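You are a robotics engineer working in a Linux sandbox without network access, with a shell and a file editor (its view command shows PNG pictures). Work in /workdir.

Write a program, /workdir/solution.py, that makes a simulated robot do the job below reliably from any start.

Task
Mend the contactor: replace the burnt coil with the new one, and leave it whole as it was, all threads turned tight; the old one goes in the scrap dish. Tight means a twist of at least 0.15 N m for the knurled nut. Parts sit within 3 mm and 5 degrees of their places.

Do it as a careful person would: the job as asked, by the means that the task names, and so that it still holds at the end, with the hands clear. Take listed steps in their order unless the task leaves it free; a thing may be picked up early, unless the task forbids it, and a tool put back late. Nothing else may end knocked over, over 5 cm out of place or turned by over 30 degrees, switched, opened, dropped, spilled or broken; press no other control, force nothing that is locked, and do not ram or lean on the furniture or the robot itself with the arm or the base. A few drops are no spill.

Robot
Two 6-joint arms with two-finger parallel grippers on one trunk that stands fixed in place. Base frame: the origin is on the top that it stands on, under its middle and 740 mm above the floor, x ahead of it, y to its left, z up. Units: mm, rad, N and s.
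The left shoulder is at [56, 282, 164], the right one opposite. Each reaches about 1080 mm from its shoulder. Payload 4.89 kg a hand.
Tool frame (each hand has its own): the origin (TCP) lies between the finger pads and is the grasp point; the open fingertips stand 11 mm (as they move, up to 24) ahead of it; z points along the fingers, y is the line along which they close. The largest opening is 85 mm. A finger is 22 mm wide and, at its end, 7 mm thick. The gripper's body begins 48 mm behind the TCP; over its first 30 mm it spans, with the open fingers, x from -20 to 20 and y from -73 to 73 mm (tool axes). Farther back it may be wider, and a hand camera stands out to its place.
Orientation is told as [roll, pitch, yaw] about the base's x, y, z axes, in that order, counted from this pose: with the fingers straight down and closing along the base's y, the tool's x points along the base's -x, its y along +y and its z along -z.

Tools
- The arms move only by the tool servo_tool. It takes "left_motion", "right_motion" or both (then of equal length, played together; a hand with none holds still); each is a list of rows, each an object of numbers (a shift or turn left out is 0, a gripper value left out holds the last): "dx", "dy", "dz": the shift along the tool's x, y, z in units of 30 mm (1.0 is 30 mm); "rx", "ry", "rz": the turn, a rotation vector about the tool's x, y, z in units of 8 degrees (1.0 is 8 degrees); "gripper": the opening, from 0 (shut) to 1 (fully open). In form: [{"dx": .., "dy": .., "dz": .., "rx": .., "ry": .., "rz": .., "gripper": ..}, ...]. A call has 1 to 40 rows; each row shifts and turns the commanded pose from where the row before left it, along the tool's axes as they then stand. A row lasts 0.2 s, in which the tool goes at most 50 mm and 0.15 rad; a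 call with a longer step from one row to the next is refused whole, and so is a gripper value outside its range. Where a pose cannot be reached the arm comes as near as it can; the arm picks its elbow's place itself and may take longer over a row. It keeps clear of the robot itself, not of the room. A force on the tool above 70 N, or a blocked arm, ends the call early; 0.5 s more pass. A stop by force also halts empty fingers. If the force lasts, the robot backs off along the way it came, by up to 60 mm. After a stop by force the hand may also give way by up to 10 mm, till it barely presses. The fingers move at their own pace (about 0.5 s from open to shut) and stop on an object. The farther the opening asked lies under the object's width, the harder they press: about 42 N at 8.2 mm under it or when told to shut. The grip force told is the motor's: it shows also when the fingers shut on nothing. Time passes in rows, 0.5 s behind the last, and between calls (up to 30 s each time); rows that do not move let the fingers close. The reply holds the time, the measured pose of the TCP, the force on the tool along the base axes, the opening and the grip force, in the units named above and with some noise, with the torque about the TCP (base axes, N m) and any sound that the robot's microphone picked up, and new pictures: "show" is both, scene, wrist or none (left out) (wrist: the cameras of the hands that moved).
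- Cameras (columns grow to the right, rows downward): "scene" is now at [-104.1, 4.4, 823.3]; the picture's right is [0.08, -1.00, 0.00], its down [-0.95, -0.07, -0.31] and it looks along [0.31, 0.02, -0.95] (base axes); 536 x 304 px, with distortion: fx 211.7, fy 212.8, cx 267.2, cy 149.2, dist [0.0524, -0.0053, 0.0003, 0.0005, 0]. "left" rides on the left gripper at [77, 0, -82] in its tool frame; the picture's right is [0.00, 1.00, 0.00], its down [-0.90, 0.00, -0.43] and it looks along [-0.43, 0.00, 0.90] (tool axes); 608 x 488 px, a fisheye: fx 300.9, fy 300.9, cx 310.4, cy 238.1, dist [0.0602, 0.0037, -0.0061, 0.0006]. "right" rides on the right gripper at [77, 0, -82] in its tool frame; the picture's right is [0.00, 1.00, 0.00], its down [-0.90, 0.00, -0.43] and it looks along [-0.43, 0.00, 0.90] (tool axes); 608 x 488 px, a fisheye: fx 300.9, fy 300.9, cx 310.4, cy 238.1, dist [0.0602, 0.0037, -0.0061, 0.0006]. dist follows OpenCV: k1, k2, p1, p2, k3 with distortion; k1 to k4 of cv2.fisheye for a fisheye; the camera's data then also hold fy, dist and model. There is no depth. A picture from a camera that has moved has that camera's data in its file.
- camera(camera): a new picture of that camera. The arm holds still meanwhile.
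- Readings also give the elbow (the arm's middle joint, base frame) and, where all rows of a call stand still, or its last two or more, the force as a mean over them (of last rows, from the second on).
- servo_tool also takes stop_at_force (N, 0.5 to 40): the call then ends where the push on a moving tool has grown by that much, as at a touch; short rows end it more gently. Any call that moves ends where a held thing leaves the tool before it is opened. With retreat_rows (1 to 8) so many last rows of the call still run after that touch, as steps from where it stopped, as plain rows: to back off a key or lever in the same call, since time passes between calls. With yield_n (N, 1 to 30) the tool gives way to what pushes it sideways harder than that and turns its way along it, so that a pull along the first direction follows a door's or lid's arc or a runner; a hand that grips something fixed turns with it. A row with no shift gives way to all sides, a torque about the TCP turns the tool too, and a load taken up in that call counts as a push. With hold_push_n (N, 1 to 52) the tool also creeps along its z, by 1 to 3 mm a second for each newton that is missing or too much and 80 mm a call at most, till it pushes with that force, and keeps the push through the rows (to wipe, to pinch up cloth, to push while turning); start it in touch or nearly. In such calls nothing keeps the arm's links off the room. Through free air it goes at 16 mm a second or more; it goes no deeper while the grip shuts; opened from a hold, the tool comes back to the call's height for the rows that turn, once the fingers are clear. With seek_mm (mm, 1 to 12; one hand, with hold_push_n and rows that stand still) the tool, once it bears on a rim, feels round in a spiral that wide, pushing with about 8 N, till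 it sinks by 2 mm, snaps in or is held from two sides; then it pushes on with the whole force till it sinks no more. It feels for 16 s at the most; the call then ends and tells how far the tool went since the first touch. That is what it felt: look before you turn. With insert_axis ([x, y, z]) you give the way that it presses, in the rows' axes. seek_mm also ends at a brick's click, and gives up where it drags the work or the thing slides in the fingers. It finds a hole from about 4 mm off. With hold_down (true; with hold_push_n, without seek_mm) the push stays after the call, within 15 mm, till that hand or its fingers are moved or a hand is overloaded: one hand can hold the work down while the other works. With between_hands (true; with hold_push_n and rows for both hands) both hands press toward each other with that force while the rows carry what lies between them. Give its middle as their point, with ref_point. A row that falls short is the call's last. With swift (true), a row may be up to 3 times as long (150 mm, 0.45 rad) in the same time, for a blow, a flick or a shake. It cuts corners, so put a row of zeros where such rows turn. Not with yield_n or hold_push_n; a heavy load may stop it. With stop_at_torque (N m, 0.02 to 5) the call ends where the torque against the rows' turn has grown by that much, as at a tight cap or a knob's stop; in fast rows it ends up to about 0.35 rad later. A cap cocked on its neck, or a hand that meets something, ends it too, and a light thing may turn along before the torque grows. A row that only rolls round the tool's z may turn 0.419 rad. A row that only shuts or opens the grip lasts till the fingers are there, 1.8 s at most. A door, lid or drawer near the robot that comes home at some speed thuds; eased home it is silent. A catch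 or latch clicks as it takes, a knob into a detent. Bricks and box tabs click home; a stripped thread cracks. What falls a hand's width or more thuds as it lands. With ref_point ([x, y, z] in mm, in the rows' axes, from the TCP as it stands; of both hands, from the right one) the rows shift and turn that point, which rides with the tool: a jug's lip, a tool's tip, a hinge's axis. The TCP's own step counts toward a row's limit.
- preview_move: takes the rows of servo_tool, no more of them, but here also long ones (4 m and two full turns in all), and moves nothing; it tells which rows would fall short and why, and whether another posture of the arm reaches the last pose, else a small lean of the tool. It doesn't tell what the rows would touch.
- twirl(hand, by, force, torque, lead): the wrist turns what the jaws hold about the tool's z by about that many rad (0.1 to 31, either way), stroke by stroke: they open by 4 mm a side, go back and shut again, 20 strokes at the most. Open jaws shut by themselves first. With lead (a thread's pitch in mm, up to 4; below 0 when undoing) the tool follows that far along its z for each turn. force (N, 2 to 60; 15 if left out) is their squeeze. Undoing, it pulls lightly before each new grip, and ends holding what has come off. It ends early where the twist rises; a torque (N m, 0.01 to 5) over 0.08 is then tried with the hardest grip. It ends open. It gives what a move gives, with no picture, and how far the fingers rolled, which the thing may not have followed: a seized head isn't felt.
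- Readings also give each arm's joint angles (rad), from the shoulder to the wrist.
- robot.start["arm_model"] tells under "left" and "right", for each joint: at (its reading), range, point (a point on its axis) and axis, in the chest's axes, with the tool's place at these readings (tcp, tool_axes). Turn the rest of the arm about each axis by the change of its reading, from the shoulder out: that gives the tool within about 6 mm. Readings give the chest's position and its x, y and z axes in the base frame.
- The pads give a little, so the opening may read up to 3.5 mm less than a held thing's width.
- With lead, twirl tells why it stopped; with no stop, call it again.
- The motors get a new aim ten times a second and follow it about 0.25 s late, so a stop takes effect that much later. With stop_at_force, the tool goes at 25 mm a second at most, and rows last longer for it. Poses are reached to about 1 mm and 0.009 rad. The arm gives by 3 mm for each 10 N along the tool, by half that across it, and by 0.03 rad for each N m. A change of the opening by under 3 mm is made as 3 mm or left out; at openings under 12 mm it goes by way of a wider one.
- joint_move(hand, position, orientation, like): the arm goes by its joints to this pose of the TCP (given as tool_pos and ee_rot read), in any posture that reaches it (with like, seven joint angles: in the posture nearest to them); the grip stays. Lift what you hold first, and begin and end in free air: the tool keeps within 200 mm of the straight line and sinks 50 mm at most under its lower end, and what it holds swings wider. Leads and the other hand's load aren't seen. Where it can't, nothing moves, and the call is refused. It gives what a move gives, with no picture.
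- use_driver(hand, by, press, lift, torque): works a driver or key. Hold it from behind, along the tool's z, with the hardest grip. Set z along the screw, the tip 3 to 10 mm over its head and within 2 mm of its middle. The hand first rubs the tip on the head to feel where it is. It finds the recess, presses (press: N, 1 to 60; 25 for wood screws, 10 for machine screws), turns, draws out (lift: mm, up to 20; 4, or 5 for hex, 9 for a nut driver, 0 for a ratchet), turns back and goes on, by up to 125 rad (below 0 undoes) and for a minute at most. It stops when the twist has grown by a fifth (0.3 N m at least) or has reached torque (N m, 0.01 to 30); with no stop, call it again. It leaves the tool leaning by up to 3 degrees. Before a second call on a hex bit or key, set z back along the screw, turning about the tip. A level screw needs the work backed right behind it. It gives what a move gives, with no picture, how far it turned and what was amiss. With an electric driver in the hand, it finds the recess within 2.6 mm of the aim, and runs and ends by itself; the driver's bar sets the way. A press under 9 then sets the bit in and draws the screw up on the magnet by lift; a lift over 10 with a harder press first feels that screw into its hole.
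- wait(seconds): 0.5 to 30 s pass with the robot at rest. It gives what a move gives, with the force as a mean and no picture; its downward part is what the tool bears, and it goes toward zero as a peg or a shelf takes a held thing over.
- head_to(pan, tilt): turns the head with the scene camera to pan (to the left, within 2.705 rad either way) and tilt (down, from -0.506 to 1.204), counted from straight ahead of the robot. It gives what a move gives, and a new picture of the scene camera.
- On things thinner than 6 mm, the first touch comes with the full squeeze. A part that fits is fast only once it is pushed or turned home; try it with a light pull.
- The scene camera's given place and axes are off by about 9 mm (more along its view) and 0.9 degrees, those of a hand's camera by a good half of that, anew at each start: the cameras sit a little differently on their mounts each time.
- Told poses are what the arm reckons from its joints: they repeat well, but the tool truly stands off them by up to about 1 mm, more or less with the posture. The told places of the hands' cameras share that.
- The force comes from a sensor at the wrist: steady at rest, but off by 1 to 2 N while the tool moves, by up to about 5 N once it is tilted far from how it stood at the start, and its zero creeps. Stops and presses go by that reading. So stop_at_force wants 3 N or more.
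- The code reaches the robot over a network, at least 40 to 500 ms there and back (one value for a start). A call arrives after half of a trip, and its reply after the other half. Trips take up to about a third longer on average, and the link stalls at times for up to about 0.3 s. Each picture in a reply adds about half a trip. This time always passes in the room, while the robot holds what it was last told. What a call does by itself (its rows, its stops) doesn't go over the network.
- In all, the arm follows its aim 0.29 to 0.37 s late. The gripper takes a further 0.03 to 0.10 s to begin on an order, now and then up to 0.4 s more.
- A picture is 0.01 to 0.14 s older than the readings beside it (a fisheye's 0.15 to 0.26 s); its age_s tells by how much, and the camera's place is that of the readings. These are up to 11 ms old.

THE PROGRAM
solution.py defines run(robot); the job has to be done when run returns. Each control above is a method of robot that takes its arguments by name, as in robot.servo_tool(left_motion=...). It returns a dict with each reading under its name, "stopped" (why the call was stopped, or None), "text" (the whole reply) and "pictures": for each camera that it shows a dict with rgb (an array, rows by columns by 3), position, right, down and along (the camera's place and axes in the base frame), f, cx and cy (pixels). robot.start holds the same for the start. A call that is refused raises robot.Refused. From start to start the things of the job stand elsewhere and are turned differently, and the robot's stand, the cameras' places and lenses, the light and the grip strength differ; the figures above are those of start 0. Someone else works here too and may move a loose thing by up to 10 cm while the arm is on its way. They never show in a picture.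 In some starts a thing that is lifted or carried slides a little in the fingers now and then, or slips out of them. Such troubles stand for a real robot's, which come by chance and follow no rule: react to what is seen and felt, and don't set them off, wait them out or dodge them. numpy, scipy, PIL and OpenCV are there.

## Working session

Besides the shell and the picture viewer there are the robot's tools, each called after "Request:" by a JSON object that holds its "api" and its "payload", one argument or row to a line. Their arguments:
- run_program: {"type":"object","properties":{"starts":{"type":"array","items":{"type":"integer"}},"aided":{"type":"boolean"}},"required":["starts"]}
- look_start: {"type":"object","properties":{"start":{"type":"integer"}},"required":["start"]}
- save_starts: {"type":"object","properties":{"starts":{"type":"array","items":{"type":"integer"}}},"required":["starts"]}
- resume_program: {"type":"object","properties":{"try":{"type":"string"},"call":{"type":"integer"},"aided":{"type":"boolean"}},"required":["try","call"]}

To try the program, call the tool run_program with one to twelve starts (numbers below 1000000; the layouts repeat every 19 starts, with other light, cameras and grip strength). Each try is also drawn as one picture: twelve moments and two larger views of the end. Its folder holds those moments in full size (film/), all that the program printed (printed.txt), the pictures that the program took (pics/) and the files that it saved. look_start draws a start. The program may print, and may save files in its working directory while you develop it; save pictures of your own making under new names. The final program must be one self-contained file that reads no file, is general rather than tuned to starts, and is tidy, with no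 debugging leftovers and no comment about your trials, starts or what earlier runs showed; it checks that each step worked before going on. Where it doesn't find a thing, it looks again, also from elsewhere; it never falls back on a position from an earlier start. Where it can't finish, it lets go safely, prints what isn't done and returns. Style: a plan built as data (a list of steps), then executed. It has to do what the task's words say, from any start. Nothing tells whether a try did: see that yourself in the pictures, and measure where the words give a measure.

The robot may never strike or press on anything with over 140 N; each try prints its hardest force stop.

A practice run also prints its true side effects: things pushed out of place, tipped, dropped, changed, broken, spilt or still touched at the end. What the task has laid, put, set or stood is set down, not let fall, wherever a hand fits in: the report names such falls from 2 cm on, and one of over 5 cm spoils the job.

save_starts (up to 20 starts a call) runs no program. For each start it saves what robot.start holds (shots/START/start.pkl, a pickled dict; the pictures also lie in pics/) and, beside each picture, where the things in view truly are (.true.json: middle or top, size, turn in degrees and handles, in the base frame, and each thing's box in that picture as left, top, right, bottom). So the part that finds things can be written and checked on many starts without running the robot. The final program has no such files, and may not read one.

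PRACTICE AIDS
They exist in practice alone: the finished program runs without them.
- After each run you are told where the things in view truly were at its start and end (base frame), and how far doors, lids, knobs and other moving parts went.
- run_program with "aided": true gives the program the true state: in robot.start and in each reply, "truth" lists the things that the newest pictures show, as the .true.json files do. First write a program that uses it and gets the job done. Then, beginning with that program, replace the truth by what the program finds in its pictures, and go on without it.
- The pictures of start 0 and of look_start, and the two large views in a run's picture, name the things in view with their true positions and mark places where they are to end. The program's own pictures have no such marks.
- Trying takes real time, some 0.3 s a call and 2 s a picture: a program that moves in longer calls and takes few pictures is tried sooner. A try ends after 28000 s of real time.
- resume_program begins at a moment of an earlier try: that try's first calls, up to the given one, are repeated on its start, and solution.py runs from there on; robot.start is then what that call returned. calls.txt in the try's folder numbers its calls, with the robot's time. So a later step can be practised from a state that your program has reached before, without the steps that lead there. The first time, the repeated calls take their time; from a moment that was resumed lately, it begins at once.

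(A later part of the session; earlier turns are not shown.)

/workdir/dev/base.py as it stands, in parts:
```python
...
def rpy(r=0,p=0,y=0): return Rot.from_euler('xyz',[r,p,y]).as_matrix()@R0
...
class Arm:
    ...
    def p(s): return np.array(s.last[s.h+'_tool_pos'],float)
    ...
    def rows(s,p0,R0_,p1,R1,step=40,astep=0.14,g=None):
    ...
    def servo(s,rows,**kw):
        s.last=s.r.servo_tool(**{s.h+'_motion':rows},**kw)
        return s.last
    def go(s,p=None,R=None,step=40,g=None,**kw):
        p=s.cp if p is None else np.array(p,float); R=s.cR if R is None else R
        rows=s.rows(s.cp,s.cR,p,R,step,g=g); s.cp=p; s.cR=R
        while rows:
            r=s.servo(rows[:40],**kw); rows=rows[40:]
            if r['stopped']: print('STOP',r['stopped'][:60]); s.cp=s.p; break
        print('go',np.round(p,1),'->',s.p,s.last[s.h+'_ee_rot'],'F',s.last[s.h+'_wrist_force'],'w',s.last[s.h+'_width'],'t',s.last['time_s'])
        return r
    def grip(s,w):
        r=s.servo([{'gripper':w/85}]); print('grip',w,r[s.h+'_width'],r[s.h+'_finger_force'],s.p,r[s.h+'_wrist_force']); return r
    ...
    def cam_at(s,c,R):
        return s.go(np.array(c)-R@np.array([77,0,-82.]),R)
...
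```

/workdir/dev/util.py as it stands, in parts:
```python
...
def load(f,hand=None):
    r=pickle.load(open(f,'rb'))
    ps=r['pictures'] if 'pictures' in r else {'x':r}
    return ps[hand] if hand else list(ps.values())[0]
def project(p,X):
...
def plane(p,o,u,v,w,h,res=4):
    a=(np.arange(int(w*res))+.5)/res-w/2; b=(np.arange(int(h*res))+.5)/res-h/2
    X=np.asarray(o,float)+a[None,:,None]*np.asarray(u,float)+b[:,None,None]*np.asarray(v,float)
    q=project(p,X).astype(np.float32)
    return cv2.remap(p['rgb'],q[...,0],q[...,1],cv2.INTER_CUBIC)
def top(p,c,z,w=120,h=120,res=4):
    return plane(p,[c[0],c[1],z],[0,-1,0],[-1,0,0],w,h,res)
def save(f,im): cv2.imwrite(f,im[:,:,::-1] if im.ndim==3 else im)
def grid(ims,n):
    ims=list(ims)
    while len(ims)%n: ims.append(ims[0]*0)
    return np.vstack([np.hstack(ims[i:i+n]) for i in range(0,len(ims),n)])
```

Request:
{"api": "run_program", "payload": {
  "starts": [7],
  "aided": true
}}

```text
start 7: the program ran to its end; ended at 29 s after 23 calls; force stops 0; side effects: none; picture: runs/010_start7/film.png
truly, at the start (base frame, mm): new coil middle [87.0, -13.0, 14.0], turned 83.0 degrees; contactor cover middle [210.0, 40.0, 55.0], turned -90.0 degrees; knurled nut middle [179.0, 59.0, 95.0], turned -90.0 degrees; knurled nut middle [241.0, 21.0, 95.0], turned -90.0 degrees; con scrap top [257.0, -219.0, 4.0], turned -99.0 degrees; contactor leaflet middle [489.0, 83.0, 133.0], turned -96.0 degrees
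truly, at the end (base frame, mm): new coil middle [87.0, -13.0, 14.0], turned 83.0 degrees; contactor cover middle [210.0, 40.0, 55.0], turned -90.0 degrees; knurled nut middle [179.0, 59.0, 95.0], turned -90.0 degrees; knurled nut middle [241.0, 21.0, 95.0], turned -90.0 degrees; con scrap top [257.0, -219.0, 4.0], turned -99.0 degrees; contactor leaflet middle [489.0, 83.0, 133.0], turned -96.0 degrees; scrap dish middle [257.0, -219.0, 14.0], turned -99.0 degrees
{'name': 'new coil', 'centre': [87.0, -13.0, 14.0], 'size': [38.0, 46.0, 28.0], 'yaw': 83.0, 'tilt': 0, 'foot_top_z': [0.0, 28.0]}
go [533.6 172.3 400. ] -> [533.1 172.5 400.1] [0.0, -0.002, -0.002] F [0.1, -0.1, -0.1] w 85.2 t 1.1
go [ 536.5 -164.4  400. ] -> [ 536.6 -164.3  400.3] [0.0, 0.0, 0.0] F [-0.4, -0.1, -0.2] w 85.2 t 1.9
go [ 400. -450.  400.] -> [ 398.8 -449.7  400.3] [0.005, -0.002, 0.0] F [-0.3, 0.4, 0.0] w 85.2 t 4.2
go [200. 150. 350.] -> [199.1 150.2 349.3] [0.0, 0.0, -0.002] F [0.7, -0.5, 0.7] w 85.2 t 6.8
go [200. 150. 200.] -> [199.1 150.4 199.6] [0.0, 0.002, -0.002] F [0.5, -0.4, 0.1] w 85.2 t 8.3
go [150. 150. 200.] -> [149.4 150.6 199.6] [0.004, -0.002, -2.36] F [0.4, -0.3, 0.9] w 85.2 t 12.4
go [100. 150. 200.] -> [ 99.5 150.  200. ] [0.011, -0.6, -2.0] F [1.2, -0.1, 1.6] w 85.2 t 14.2
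go [  0. 150. 200.] -> [ 82.5 149.5 200. ] [0.0, -0.6, -1.922] F [1.3, -0.6, 1.6] w 85.2 t 15.2
go [200. 150. 250.] -> [269.9  80.9 249.7] [-0.002, 0.0, -0.35] F [0.0, -0.2, 0.0] w 85.2 t 18.4
go [ 300. -250.  300.] -> [ 299.8 -249.9  300.2] [-0.001, 0.0, 2.358] F [0.2, -0.3, 0.3] w 85.2 t 22.5
go [ 300. -250.  200.] -> [ 299.7 -249.4  200.6] [-0.002, -0.906, 1.895] F [-0.2, 0.0, -0.7] w 85.2 t 24.9
go [ 400. -450.  400.] -> [ 399.8 -450.6  400. ] [0.004, 0.002, -0.005] F [0.2, 0.2, 0.2] w 85.2 t 28.7
173.0 14 {'stopped': None, 'left hand would fall short': 'row 4, 5, 6, 7, 8, 9, 10, 11, 12, 13, 14 (row 4: joint 6 at its end (1 is at the shoulder); short by 3.0 mm and 0.262 rad; another posture of the arm reaches the last pose)'}
-7.0 11 {'stopped': None, 'every row is in reach': ''}
83.0 12 {'stopped': None, 'every row is in reach': ''}
-97.0 12 {'stopped': None, 'every row is in reach': ''}
```

```bash
cd /workdir; grep -v '^go' runs/010*/printed.txt | cut -c1-900 | head -3;  python3 -c "
import sys; sys.path.insert(0,'dev')
from util import *
ims=[load(f'runs/010_start7/{i}.pkl')['rgb'][::-1,::-1] for i in ['p0','p1','p2','r0','r1','r2']]
save('tmp/b.png',grid(ims,3))
"
```

```text
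{'name': 'new coil', 'centre': [87.0, -13.0, 14.0], 'size': [38.0, 46.0, 28.0], 'yaw': 83.0, 'tilt': 0, 'foot_top_z': [0.0, 28.0]}
173.0 14 {'stopped': None, 'left hand would fall short': 'row 4, 5, 6, 7, 8, 9, 10, 11, 12, 13, 14 (row 4: joint 6 at its end (1 is at the shoulder); short by 3.0 mm and 0.262 rad; another posture of the arm reaches the last pose)'}
-7.0 11 {'stopped': None, 'every row is in reach': ''}
```

View /workdir/tmp/b.png

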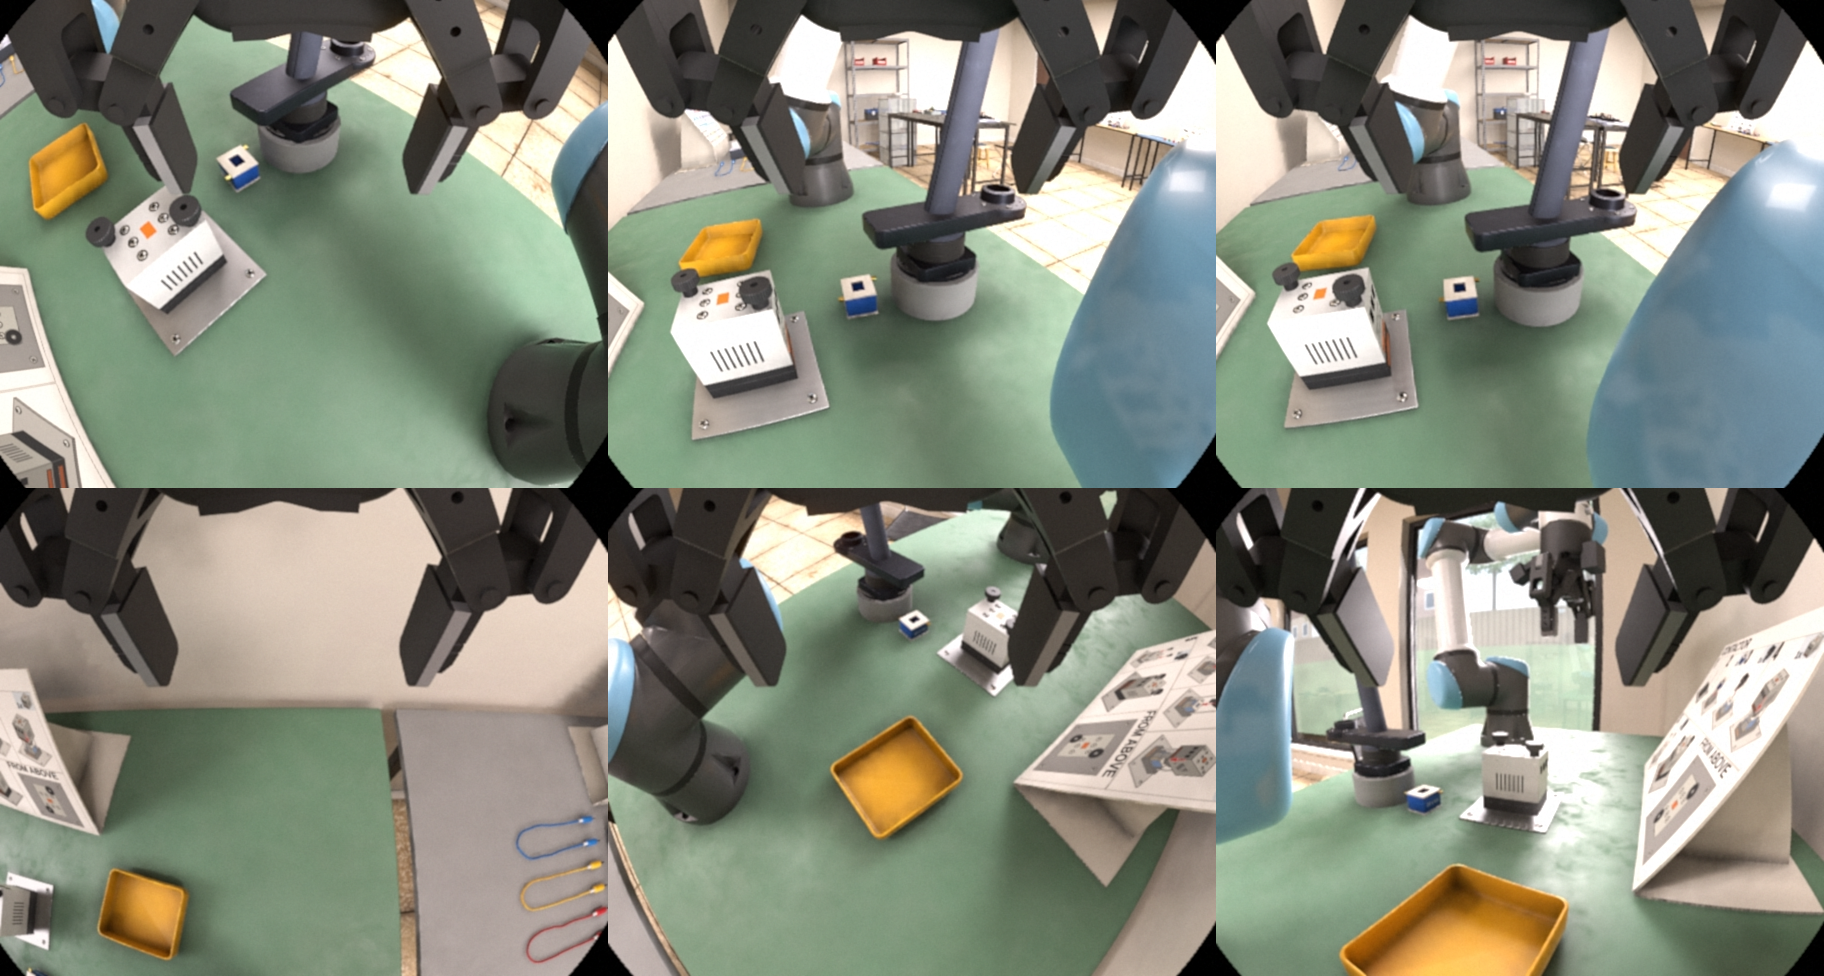

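```bash
cd /workdir; cat >> dev/util.py <<'EOF'
def box_edges(lo,hi):
    import itertools
    c=[np.array(p,float) for p in itertools.product(*zip(lo,hi))]
    return [(a,b) for i,a in enumerate(c) for b in c[i+1:] if (a!=b).sum()==1]
def ring(c,r,n=24):
    t=np.linspace(0,2*np.pi,n+1); P=np.array(c)+r*np.stack([np.cos(t),np.sin(t),0*t],1)
    return list(zip(P[:-1],P[1:]))
def overlay(p,edges,centre,half=100,z=3,col=(255,0,0)):
    c=project(p,centre).astype(int); im=cv2.copyMakeBorder(p['rgb'],300,300,300,300,0)[c[1]+300-half:c[1]+300+half,c[0]+300-half:c[0]+300+half]
    im=cv2.resize(im,None,fx=z,fy=z,interpolation=cv2.INTER_CUBIC)
    for a,b in edges:
        q=(project(p,np.linspace(a,b,8))-(c-half)+.5)*z-.5
        cv2.polylines(im,[np.round(q*16).astype(np.int32)],False,col,1,cv2.LINE_AA,4)
    return im[::-1,::-1]
EOF
python3 -c "
import sys; sys.path.insert(0,'dev')
from util import *
E=box_edges([-85,-22,85],[65,22,105])+ring([0,0,0],45)+ring([0,0,40],45)+[(np.array([0,0,105.]),np.array([-160,0,800.]))]
ims=[overlay(load(f'runs/010_start7/{i}.pkl'),E,[0,0,90],100,3) for i in ['p0','p1','r1']]
save('tmp/b.png',grid(ims,3))
"
cat > dev/e8.py <<'EOF'
def run(robot):
    a=Arm(robot,'left')
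    a.go([a.p[0],a.p[1],400]); a.go([250,200,350],rpy()); a.go([250,200,150],rpy())
    def show(s): print(s,np.round(a.p-a.cp,1),np.round(1000*np.array(a.last['left_ee_rot'])).astype(int),a.last['time_s'])
    for i in range(4): a.servo([{}]*3); show('still')
    for i in range(3): a.last=robot.wait(seconds=2); show('wait')
    for i in range(3): a.servo([{'gripper':0.5+0.1*i}]); show('grip')
    for ax in range(3):
        for d in [.3,.3,.3,.3,-.3,-.3,-.3,-.3]:
            e=np.eye(3)[ax]*d
            a.servo(a.rows(a.cp,a.cR,a.cp+e,a.cR)); a.cp=a.cp+e; show(f'{ax} {d}')
    for i in range(6):
        e=np.array([0,0,-10.]); a.servo(a.rows(a.cp,a.cR,a.cp+e,a.cR)+[{}]*(i//3*4)); a.cp=a.cp+e; show('down')
    for i in range(3):
        a.cp=np.array([250,200,150.+20*i]); a.last=robot.joint_move(hand='left',position=a.cp.tolist(),orientation=[0,0,0]); show('jm')
        a.servo([{}]*3); show('still')
EOF
cat dev/base.py dev/e8.py > solution.py
```

```text
(no output)
```

Request:
{"api": "run_program", "payload": {
  "starts": [7,8,9],
  "aided": true
}}

```text
start 7: the program ran to its end; ended at 56 s after 49 calls; force stops 0; side effects: none; picture: runs/011_start7/film.png
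truly, at the start (base frame, mm): new coil middle [87.0, -13.0, 14.0], turned 83.0 degrees; contactor cover middle [210.0, 40.0, 55.0], turned -90.0 degrees; knurled nut middle [179.0, 59.0, 95.0], turned -90.0 degrees; knurled nut middle [241.0, 21.0, 95.0], turned -90.0 degrees; con scrap top [257.0, -219.0, 4.0], turned -99.0 degrees; contactor leaflet middle [489.0, 83.0, 133.0], turned -96.0 degrees
truly, at the end (base frame, mm): new coil middle [87.0, -13.0, 14.0], turned 83.0 degrees; contactor cover middle [210.0, 40.0, 55.0], turned -90.0 degrees; knurled nut middle [179.0, 59.0, 95.0], turned -90.0 degrees; knurled nut middle [241.0, 21.0, 95.0], turned -90.0 degrees; con scrap top [257.0, -219.0, 4.0], turned -99.0 degrees; contactor leaflet middle [489.0, 83.0, 133.0], turned -96.0 degrees
go [533.6 172.3 400. ] -> [533.1 172.5 400. ] [0.0, 0.0, -0.002] F [0.4, 0.2, 0.0] w 85.2 t 1.1
go [250. 200. 350.] -> [249.3 200.5 350.2] [0.0, -0.004, -0.002] F [0.2, 0.1, 0.8] w 85.2 t 3.3
go [250. 200. 150.] -> [249.6 200.5 150.8] [0.0, 0.002, -0.002] F [0.3, 0.3, 0.2] w 85.2 t 5.0
still [-0.5  0.5  0.6] [ 0  0 -2] 6.2
still [-0.5  0.5  0.6] [ 0  0 -2] 7.5
still [-0.5  0.5  0.6] [ 0  0 -2] 8.8
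still [-0.5  0.5  0.6] [ 0  0 -2] 10.0
wait [-0.5  0.5  0.6] [ 0  0 -2] 12.6
wait [-0.5  0.5  0.6] [ 0  0 -2] 15.2
wait [-0.5  0.5  0.6] [ 0  0 -2] 17.8
grip [-0.5  0.5  0.6] [ 0  0 -2] 19.1
grip [-0.5  0.5  0.5] [ 0  0 -2] 20.1
grip [-0.5  0.5  0.5] [ 0  0 -2] 21.2
0 0.3 [-0.8  0.5  0.6] [ 0  0 -2] 22.0
0 0.3 [-1.1  0.5  0.6] [ 0  0 -2] 22.9
0 0.3 [-0.4 -0.1  0.3] [ 0  0 -2] 23.8
0 0.3 [-0.7 -0.1  0.3] [ 0  0 -2] 24.6
0 -0.3 [-0.4 -0.1  0.3] [ 0  0 -2] 25.5
0 -0.3 [-0.1 -0.1  0.3] [ 0  0 -2] 26.4
0 -0.3 [-0.7  0.1  0.4] [ 0  0 -2] 27.2
0 -0.3 [-0.4  0.1  0.4] [ 0  0 -2] 28.1
1 0.3 [-0.4 -0.2  0.4] [ 0  0 -2] 28.9
1 0.3 [-0.4 -0.5  0.4] [ 0  0 -2] 29.8
1 0.3 [-0.4 -0.8  0.4] [ 0  0 -2] 30.7
1 0.3 [-0.3  0.2  0.4] [ 0  0 -2] 31.5
1 -0.3 [-0.3  0.5  0.4] [ 0  0 -2] 32.4
1 -0.3 [-0.6 -0.2  0.3] [ 0  0 -2] 33.2
1 -0.3 [-0.6  0.1  0.4] [ 0  0 -2] 34.1
1 -0.3 [-0.6  0.4  0.3] [ 0  0 -2] 35.0
2 0.3 [-0.6  0.4  0.1] [ 0  0 -2] 35.8
2 0.3 [-0.6  0.2  0.8] [ 0  0 -2] 36.7
2 0.3 [-0.6  0.2  0.4] [ 0  0 -2] 37.5
2 0.3 [-0.6  0.2  0.1] [ 0  0 -2] 38.4
2 -0.3 [-0.6  0.2  0.4] [ 0  0 -2] 39.3
2 -0.3 [-0.6  0.2  0.7] [ 0  0 -2] 40.1
2 -0.3 [-0.6  0.2  1. ] [ 0  0 -2] 41.0
2 -0.3 [-0.4  0.2  0.4] [ 0  0 -2] 41.9
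down [-0.6  0.4  0.6] [ 0  2 -2] 42.7
down [-0.9  0.2  0.6] [ 0  0 -2] 43.6
down [-0.5  0.4  0.7] [ 0  0 -2] 44.5
down [-1.   0.4  0.5] [ 0  0 -2] 46.1
down [-1.   0.4  0.6] [ 0  0 -2] 47.8
down [-0.8  0.4  0.7] [ 0  0 -2] 49.5
jm [ 0.   0.1 -0.3] [-2 -2 -2] 50.6
still [0.1 0.  0.1] [ 0  0 -2] 51.8
jm [-0.3  0.  -0.3] [ 0  0 -2] 52.8
still [-0.2  0.  -0.4] [ 0  0 -2] 54.0
jm [0. 0. 0.] [-2  0 -2] 55.0
still [-0.1  0.1 -0.3] [ 0  0 -2] 56.2

start 8: the program ran to its end; ended at 60 s after 49 calls; force stops 0; side effects: none; picture: runs/011_start8/film.png
truly, at the start (base frame, mm): new coil middle [150.0, -71.0, 14.0], turned -57.0 degrees; contactor cover middle [310.0, 90.0, 55.0], turned -90.0 degrees; knurled nut middle [279.0, 109.0, 95.0], turned -90.0 degrees; knurled nut middle [341.0, 71.0, 95.0], turned -90.0 degrees; con scrap top [338.0, -129.0, 4.0], turned -152.0 degrees; contactor leaflet middle [569.0, 111.0, 133.0], turned -88.0 degrees; scrap dish middle [338.0, -129.0, 14.0], turned -152.0 degrees
truly, at the end (base frame, mm): new coil middle [150.0, -71.0, 14.0], turned -57.0 degrees; contactor cover middle [310.0, 90.0, 55.0], turned -90.0 degrees; knurled nut middle [279.0, 109.0, 95.0], turned -90.0 degrees; knurled nut middle [341.0, 71.0, 95.0], turned -90.0 degrees; con scrap top [338.0, -129.0, 4.0], turned -152.0 degrees; contactor leaflet middle [569.0, 111.0, 133.0], turned -88.0 degrees; scrap dish middle [338.0, -129.0, 14.0], turned -152.0 degrees
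go [660.5 334.5 400. ] -> [660.3 334.2 399.1] [0.0, -0.002, 0.0] F [0.3, -0.6, -0.6] w 85.2 t 1.3
go [250. 200. 350.] -> [249.3 200.3 350.3] [0.002, -0.004, 0.0] F [0.3, -0.2, 0.2] w 85.2 t 4.2
go [250. 200. 150.] -> [249.5 200.2 150.5] [0.0, 0.002, 0.0] F [-0.3, 0.1, 1.2] w 85.2 t 5.9
still [-0.4  0.2  0.6] [0 0 0] 7.2
still [-0.4  0.2  0.6] [0 0 0] 8.5
still [-0.4  0.2  0.6] [0 0 0] 9.8
still [-0.4  0.2  0.6] [0 0 0] 11.2
wait [-0.4  0.2  0.6] [0 0 0] 13.7
wait [-0.4  0.2  0.6] [0 0 0] 16.3
wait [-0.4  0.2  0.6] [0 0 0] 19.0
grip [-0.4  0.2  0.6] [0 0 0] 20.3
grip [-0.4  0.2  0.6] [0 0 0] 21.6
grip [-0.4  0.2  0.6] [0 0 0] 22.7
0 0.3 [-0.7  0.2  0.6] [0 0 0] 23.6
0 0.3 [0.6 0.8 0.3] [0 0 0] 24.5
0 0.3 [0.2 0.8 0.4] [0 0 0] 25.4
0 0.3 [-0.1  0.8  0.4] [0 0 0] 26.4
0 -0.3 [0.2 0.8 0.4] [0 0 0] 27.3
0 -0.3 [0.5 0.8 0.4] [0 0 0] 28.2
0 -0.3 [0.8 0.8 0.4] [0 0 0] 29.2
0 -0.3 [-0.3  0.2  0.5] [0 0 0] 30.1
1 0.3 [0.2 1.  0.6] [0 0 0] 31.0
1 0.3 [0.1 0.6 0.5] [0 0 0] 31.9
1 0.3 [0.1 0.4 0.5] [0 0 0] 32.8
1 0.3 [0.1 0.1 0.5] [0 0 0] 33.7
1 -0.3 [0.1 0.4 0.5] [0 0 0] 34.6
1 -0.3 [0.1 0.7 0.5] [0 0 0] 35.5
1 -0.3 [0.1 1.  0.5] [0 0 0] 36.5
1 -0.3 [-0.2  0.2  0.4] [0 0 0] 37.5
2 0.3 [-0.1  0.3  0.1] [0 0 0] 38.4
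2 0.3 [-0.1  0.3 -0.2] [0 0 0] 39.4
2 0.3 [-0.3  0.2  0.4] [0 0 0] 40.3
2 0.3 [-0.3  0.1  0.1] [0 0 0] 41.2
2 -0.3 [-0.3  0.1  0.4] [0 0 0] 42.1
2 -0.3 [-0.3  0.1  0.7] [0 0 0] 43.0
2 -0.3 [-0.1  0.2  0.1] [0 0 0] 43.9
2 -0.3 [-0.1  0.2  0.5] [0 0 0] 44.8
down [-0.3  0.2  0.7] [0 0 0] 45.8
down [-0.1  0.   0.3] [0 0 0] 46.7
down [-0.2  0.   0.6] [0 0 0] 47.6
down [0.1 0.1 0.1] [0 0 0] 49.3
down [-0.6  0.4  0.5] [0 0 0] 51.0
down [-0.5  0.2  0.8] [0 0 0] 52.7
jm [ 0.2 -0.1  0.6] [-2 -2  0] 53.9
still [ 0.2 -0.1  0.4] [0 0 0] 55.2
jm [0.2 0.  0.5] [ 0 -2  0] 56.1
still [0.2 0.  0.5] [0 0 0] 57.5
jm [-0.1 -0.2 -0.1] [ 0 -2  0] 58.5
still [ 0.  -0.2 -0.1] [0 0 0] 59.8

start 9: the program ran to its end; ended at 66 s after 49 calls; force stops 0; side effects: none; picture: runs/011_start9/film.png
truly, at the start (base frame, mm): new coil middle [83.0, 65.0, 14.0], turned -10.0 degrees; contactor cover middle [210.0, 40.0, 55.0], turned -90.0 degrees; knurled nut middle [179.0, 59.0, 95.0], turned -90.0 degrees; knurled nut middle [241.0, 21.0, 95.0], turned -90.0 degrees; con scrap top [243.0, -193.0, 4.0], turned -76.0 degrees; contactor leaflet middle [480.0, 33.0, 133.0], turned -92.0 degrees
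truly, at the end (base frame, mm): new coil middle [83.0, 65.0, 14.0], turned -10.0 degrees; contactor cover middle [210.0, 40.0, 55.0], turned -90.0 degrees; knurled nut middle [179.0, 59.0, 95.0], turned -90.0 degrees; knurled nut middle [241.0, 21.0, 95.0], turned -90.0 degrees; con scrap top [243.0, -193.0, 4.0], turned -76.0 degrees; contactor leaflet middle [480.0, 33.0, 133.0], turned -92.0 degrees; scrap dish middle [243.0, -193.0, 14.0], turned -76.0 degrees
go [568.2 233.8 400. ] -> [568.  233.8 400.3] [-0.002, -0.002, 0.0] F [0.6, -0.3, 0.1] w 85.2 t 1.4
go [250. 200. 350.] -> [249.3 199.8 349.2] [0.0, -0.002, 0.002] F [0.2, -0.8, 0.3] w 85.2 t 4.1
go [250. 200. 150.] -> [249.2 199.9 150. ] [0.0, 0.002, 0.0] F [0.5, -0.7, 1.1] w 85.2 t 5.9
still [-0.8 -0.1 -0.2] [-2  0  0] 7.4
still [-0.8 -0.1 -0.2] [-2  0  0] 8.9
still [-0.8 -0.1 -0.2] [0 0 0] 10.3
still [-0.8 -0.1 -0.2] [-2  0  0] 11.8
wait [-0.8 -0.1 -0.2] [-2  0  0] 14.5
wait [-0.8 -0.1 -0.2] [-2  0  0] 17.2
wait [-0.8 -0.1 -0.2] [-2  0  0] 19.8
grip [-0.8 -0.1 -0.2] [-2  0  0] 21.1
grip [-0.8 -0.1 -0.2] [-2  0  0] 22.4
grip [-0.8 -0.1 -0.2] [-2  0  0] 23.6
0 0.3 [-0.3 -0.4 -0.3] [0 0 0] 24.7
0 0.3 [-0.7 -0.3 -0.3] [-2  0  0] 25.8
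0 0.3 [-1.  -0.3 -0.3] [-2  0  0] 26.8
0 0.3 [-0.3 -0.2 -0.5] [-2  0  0] 27.9
0 -0.3 [-0.1 -0.2 -0.5] [-2  0  0] 29.0
0 -0.3 [ 0.2 -0.2 -0.5] [-2  0  0] 30.1
0 -0.3 [ 0.5 -0.2 -0.5] [-2  0  0] 31.2
0 -0.3 [-0.7 -0.2 -0.5] [-2  0  0] 32.2
1 0.3 [-0.6 -0.5 -0.5] [-2  0  0] 33.3
1 0.3 [ 0.  -0.1 -0.5] [-2  0  0] 34.4
1 0.3 [ 0.  -0.4 -0.5] [-2  0  0] 35.5
1 0.3 [ 0.  -0.7 -0.5] [-2  0  0] 36.5
1 -0.3 [ 0.  -0.4 -0.5] [-2  0  0] 37.6
1 -0.3 [ 0.  -0.1 -0.5] [-2  0  0] 38.7
1 -0.3 [ 0.   0.2 -0.5] [-2  0  0] 39.7
1 -0.3 [-0.7 -0.2 -0.4] [0 0 0] 40.8
2 0.3 [-0.7 -0.2 -0.7] [-2  0  0] 41.9
2 0.3 [-0.6 -0.3 -0.3] [-2  0  0] 43.0
2 0.3 [-0.6 -0.3 -0.6] [-2  0  0] 44.0
2 0.3 [-0.6 -0.3 -0.9] [-2  0  0] 45.1
2 -0.3 [-0.6 -0.3 -0.6] [-2  0  0] 46.2
2 -0.3 [-0.6 -0.3 -0.3] [-2  0  0] 47.2
2 -0.3 [-0.6 -0.3  0. ] [-2  0  0] 48.3
2 -0.3 [-0.5 -0.3 -0.7] [0 0 0] 49.4
down [-0.6 -0.3 -0.1] [0 0 0] 50.5
down [-0.4 -0.4 -0.3] [0 0 0] 51.5
down [-0.4 -0.6 -0.1] [-2  0  0] 52.6
down [-0.4 -0.6 -0.3] [-2  0  0] 54.5
down [-0.4 -0.5 -0.4] [-2  0  0] 56.3
down [-0.4 -0.5 -0.4] [-2  0  0] 58.2
jm [ 0.3  0.2 -0.4] [-2  0  2] 59.5
still [ 0.4  0.1 -0.4] [-2  0  0] 61.0
jm [ 0.1 -0.1  0. ] [-2  0  0] 62.1
still [ 0.1 -0.1  0. ] [0 0 0] 63.6
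jm [0.3 0.1 0.1] [-2 -2  0] 64.7
still [0.2 0.2 0. ] [-2  0  0] 66.2
```

```bash
cd /workdir; ls -l --time-style=full-iso runs/01[123]*/{solution.py,printed.txt}; paste runs/011*/printed.txt runs/012*/printed.txt | grep -v '^go'
```

```text
-rw-r--r-- 1 agent agent 2060 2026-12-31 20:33:55.711059097 +0000 runs/011_start7/printed.txt
-rw-r--r-- 1 agent agent 3668 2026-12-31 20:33:27.783538342 +0000 runs/011_start7/solution.py
-rw-r--r-- 1 agent agent 1895 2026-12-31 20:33:56.678298309 +0000 runs/011_start8/printed.txt
-rw-r--r-- 1 agent agent 3668 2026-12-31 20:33:27.139693973 +0000 runs/011_start8/solution.py
-rw-r--r-- 1 agent agent 2045 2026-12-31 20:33:59.811432497 +0000 runs/011_start9/printed.txt
-rw-r--r-- 1 agent agent 3668 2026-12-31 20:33:27.925903234 +0000 runs/011_start9/solution.pypaste: 'runs/012*/printed.txt': No such file or directory
```

View /workdir/tmp/b.png

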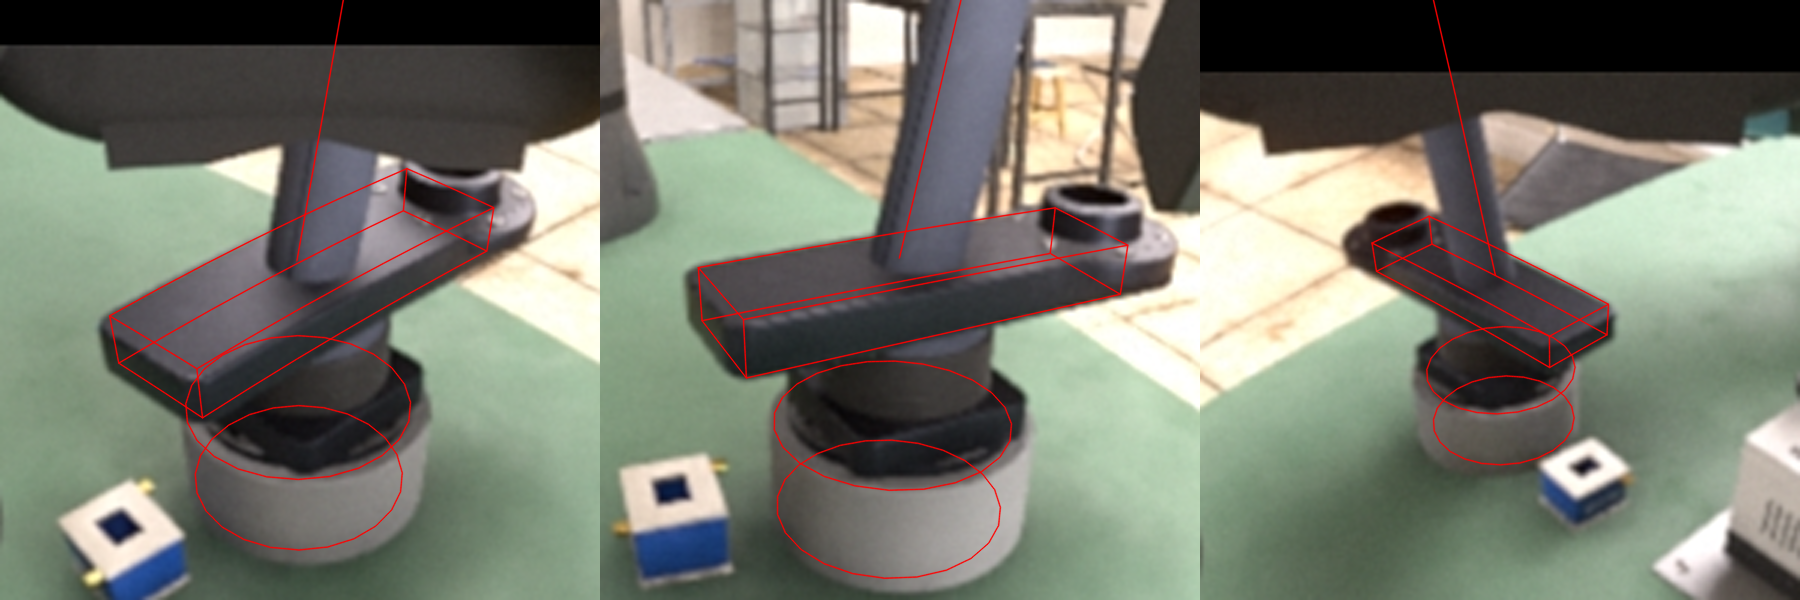

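```bash
cd /workdir; cat > dev/e9.py <<'EOF'
def run(robot):
    a=Arm(robot,'left'); b=Arm(robot,'right')
    a.go([a.p[0],a.p[1],400]); b.go([b.p[0],b.p[1],400]); b.go([400,-350,400])
    a.go([280,100,400],rpy()); a.go([280,100,220],rpy())
    R=rpy(0,-0.95,1.57)
    b.go([280,-200,330],R); b.cam_at([280,-150,260],R)
    def shot(n):
        r=robot.camera(camera='right'); r['state']=a.last; pickle.dump(r,open(n+'.pkl','wb'))
    shot('g0')
    a.go([280,100,220],rpy(0,0,1.57)); shot('g1')
    a.grip(55); shot('g2'); a.grip(24); shot('g3')
EOF
cat dev/base.py dev/e9.py > solution.py
```

```text
(no output)
```

Request:
{"api": "run_program", "payload": {
  "starts": [12]
}}

```text
start 12: the program ran to its end; ended at 20 s after 14 calls; force stops 0; side effects: none; picture: runs/012_start12/film.png
truly, at the start (base frame, mm): new coil middle [296.0, 229.0, 14.0], turned -154.0 degrees; contactor cover middle [310.0, 90.0, 55.0], turned -90.0 degrees; knurled nut middle [279.0, 109.0, 95.0], turned -90.0 degrees; knurled nut middle [341.0, 71.0, 95.0], turned -90.0 degrees; con scrap top [311.0, -115.0, 4.0], turned -111.0 degrees; contactor leaflet middle [573.0, 148.0, 133.0], turned -88.0 degrees; scrap dish middle [311.0, -115.0, 14.0], turned -111.0 degrees
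truly, at the end (base frame, mm): new coil middle [296.0, 229.0, 14.0], turned -154.0 degrees; contactor cover middle [310.0, 90.0, 55.0], turned -90.0 degrees; knurled nut middle [279.0, 109.0, 95.0], turned -90.0 degrees; knurled nut middle [341.0, 71.0, 95.0], turned -90.0 degrees; con scrap top [311.0, -115.0, 4.0], turned -111.0 degrees; scrap dish middle [311.0, -115.0, 14.0], turned -111.0 degrees; contactor leaflet middle [573.0, 148.0, 133.0], turned -88.0 degrees
go [601.3 398.1 400. ] -> [601.2 398.  400.3] [0.002, 0.0, 0.0] F [-0.1, 0.1, -0.5] w 85.1 t 1.3
go [472.9 -43.2 400. ] -> [472.9 -43.5 400.3] [0.002, -0.002, 0.0] F [0.4, 0.1, -0.6] w 85.1 t 2.6
go [ 400. -350.  400.] -> [ 399.4 -349.5  400.7] [0.005, -0.002, 0.0] F [0.2, 0.3, -0.1] w 85.1 t 4.8
go [280. 100. 400.] -> [279.9 101.2 400.6] [0.003, -0.002, 0.0] F [0.0, -0.1, -0.4] w 85.1 t 7.9
go [280. 100. 220.] -> [279.8 100.4 219.8] [0.002, 0.0, 0.0] F [0.2, 0.0, 0.9] w 85.1 t 9.6
go [ 280. -200.  330.] -> [ 279.7 -199.4  331. ] [0.0, -0.949, 1.567] F [-0.6, 1.5, -0.5] w 85.1 t 12.8
go [280.1 -38.5 274.9] -> [280.  -38.2 275.1] [0.006, -0.946, 1.569] F [-0.8, 2.1, -0.2] w 85.1 t 14.5
go [280. 100. 220.] -> [279.9 100.4 219.8] [0.001, -0.002, 1.574] F [-0.4, -0.1, 0.0] w 85.1 t 17.7
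grip 55 55.2 0.1 [279.9 100.4 219.8] [-0.1, -0.1, 0.0]
grip 24 24.4 0.1 [279.8 100.4 219.8] [-0.2, 0.2, -0.1]
```

```bash
cd /workdir; python3 -c "
import sys; sys.path.insert(0,'dev')
from util import *
ims=[]
for i in range(4):
    p=load(f'runs/012_start12/g{i}.pkl')
    im=plane(p,[280,100,280],[1,0,0],[0,0,-1],220,200,2.2).copy()
    im=(255*(im/255.)**0.6).astype(np.uint8)
    for x in range(-100,101,20): cv2.line(im,(int((x+110)*2.2),0),(int((x+110)*2.2),440),(255,0,0) if x==0 else (0,160,255),1)
    for z in range(-160,41,20): cv2.line(im,(0,int((z+160)*2.2)),(484,int((z+160)*2.2)),(255,0,0) if z==0 else (0,160,255),1)
    ims.append(im)
save('tmp/b.png',grid(ims,4))
"
```

```text
(no output)
```

View /workdir/tmp/b.png

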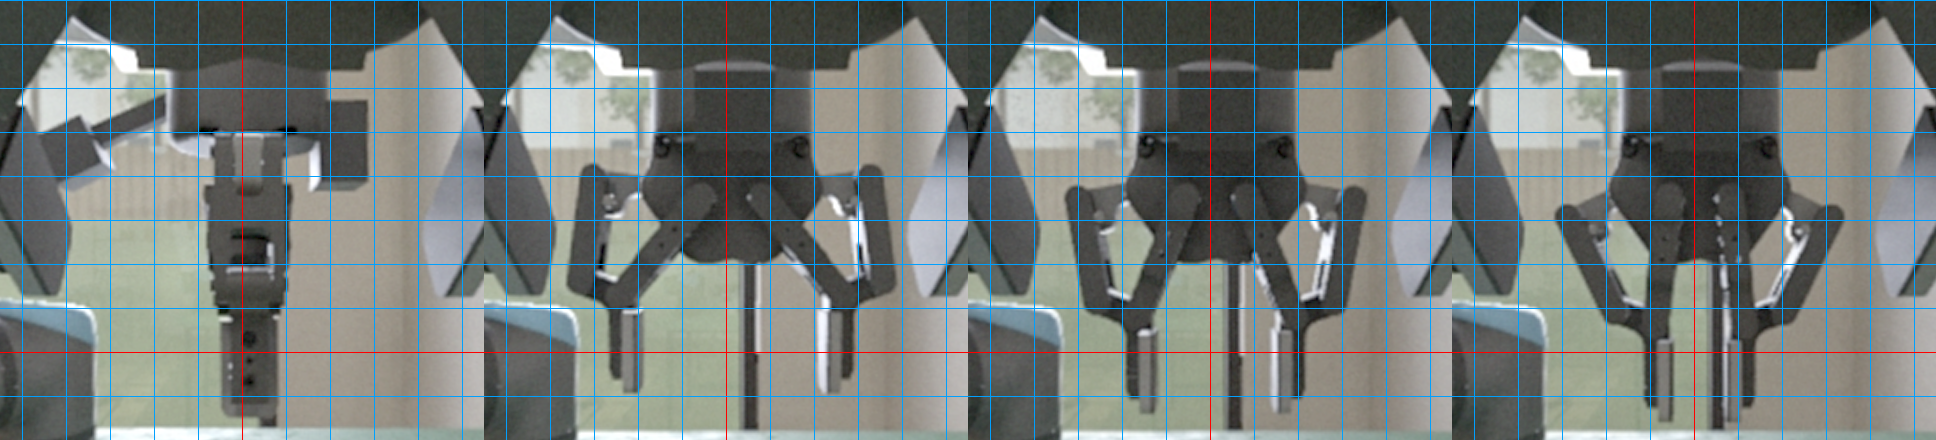

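```bash
cd /workdir; cat > dev/cal0.py <<'EOF'
import sys; sys.path.insert(0,'dev')
from util import *
from scipy.optimize import least_squares
from scipy.spatial.transform import Rotation as Rot
def adj(p,x):
    M=np.array([p['right'],p['down'],p['along']]); q=dict(p)
    q['position']=p['position']+x[:3]@M; M2=Rot.from_rotvec(x[3:6]).as_matrix().T@M
    q['right'],q['down'],q['along']=M2; return q
def feats(p,C):
    res=4; im=top(p,C,86,100,100,res).astype(np.float32)
    o=(im[...,0]-im[...,2])/(im.sum(2)+30); m=(o>0.15).astype(np.uint8); m[:140]=0; m[260:]=0; m[:,:140]=0;m[:,260:]=0
    ys,xs=np.nonzero(m); c=np.array([xs.mean(),ys.mean()]); 
    to=lambda c:np.array([C[0]-((c[1]+.5)/res-50),C[1]-((c[0]+.5)/res-50),86])
    out=[((0,0),project(p,to(c)))]
    g=im.mean(2); yy,xx=np.mgrid[-26:27,-26:27]/res; r=np.hypot(xx,yy)
    T=(1-np.exp(-((r-4.1)/.5)**2)).astype(np.float32)
    S=cv2.matchTemplate(g,T,cv2.TM_CCOEFF_NORMED,mask=((r>3.2)&(r<6)).astype(np.float32))
    for i in(-1,1):
        for j in(-1,0,1):
            e=np.round(c+[-j*15*res,-i*16*res]).astype(int)-26
            W=S[e[1]-14:e[1]+15,e[0]-14:e[0]+15]; k=np.unravel_index(np.nanargmax(W),W.shape)
            if W[k]>.55: out.append(((i,j),project(p,to(e+26+np.array(k[::-1])-14))))
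    return out
if __name__=='__main__':
    ps=[load(f'runs/007_start12/c{i}.pkl') for i in range(4)]+[load(f'runs/004_start12/c{i}.pkl') for i in range(5)]
    C=np.array([310,90.]); x=np.r_[np.zeros(6),310,90,0,16,15]
    for it in range(3):
        F=[feats(adj(p,x),C) for p in ps]
        def f(x):
            o=[]
            for p,fs in zip(ps,F):
                for (i,j),uv in fs:
                    a,b=i*x[9],j*x[10]
                    o+=list(project(adj(p,x),[x[6]+a-b*x[8],x[7]+b+a*x[8],86])-uv)
            return np.array(o)
        s=least_squares(f,x,loss='soft_l1',f_scale=.5,x_scale='jac'); x=s.x; print(np.round(x,4),s.fun.std(),[len(k) for k in F])
    np.save('tmp/cal12.npy',x)
    def v(f,c,z,w=100):
        im=top(adj(load(f),x),c,z,w,w,600/w).copy(); im=(255*(im/255.)**.7).astype(np.uint8)
        for k in range(-w//2,w//2+1,10):
            t=int((k+w/2)*600/w); cv2.line(im,(t,0),(t,599),(255,255,0) if k else (255,0,0),1); cv2.line(im,(0,t),(599,t),(255,255,0) if k else (255,0,0),1)
        return im
    C=x[6:8]
    save('tmp/b.png',grid([v('runs/007_start12/c0.pkl',C,86),v('runs/007_start12/a0.pkl',C,74,60),v('runs/008_start12/ad1.pkl',[199.4,39.4],36,60),v('runs/009_start12/k1.pkl',[296,229],28,60),v('runs/008_start12/e0.pkl',C,4,140),v('runs/008_start12/bd.pkl',[311,-115],28,180)],3))
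EOF
python3 dev/cal0.py
```

```text
[ 1.078640e+01  2.144600e+00  5.043600e+00 -7.800000e-03 -7.320000e-02
  1.335000e-01  3.098353e+02  9.067990e+01 -1.490000e-01  1.535870e+01
  1.584110e+01] 0.6957862519596635 [7, 7, 7, 7, 6, 7, 7, 6, 7]
[ 1.257630e+01  2.054800e+00  4.747100e+00 -9.800000e-03 -8.340000e-02
  1.561000e-01  3.098601e+02  9.068090e+01 -1.748000e-01  1.533760e+01
  1.585290e+01] 0.6960752535940605 [7, 7, 7, 7, 6, 7, 7, 6, 7]
[ 1.324520e+01  2.143400e+00  4.397300e+00 -9.400000e-03 -8.730000e-02
  1.603000e-01  3.098377e+02  9.068440e+01 -1.785000e-01  1.538610e+01
  1.584270e+01] 0.6901375497140263 [7, 7, 7, 7, 6, 7, 7, 6, 7]
```

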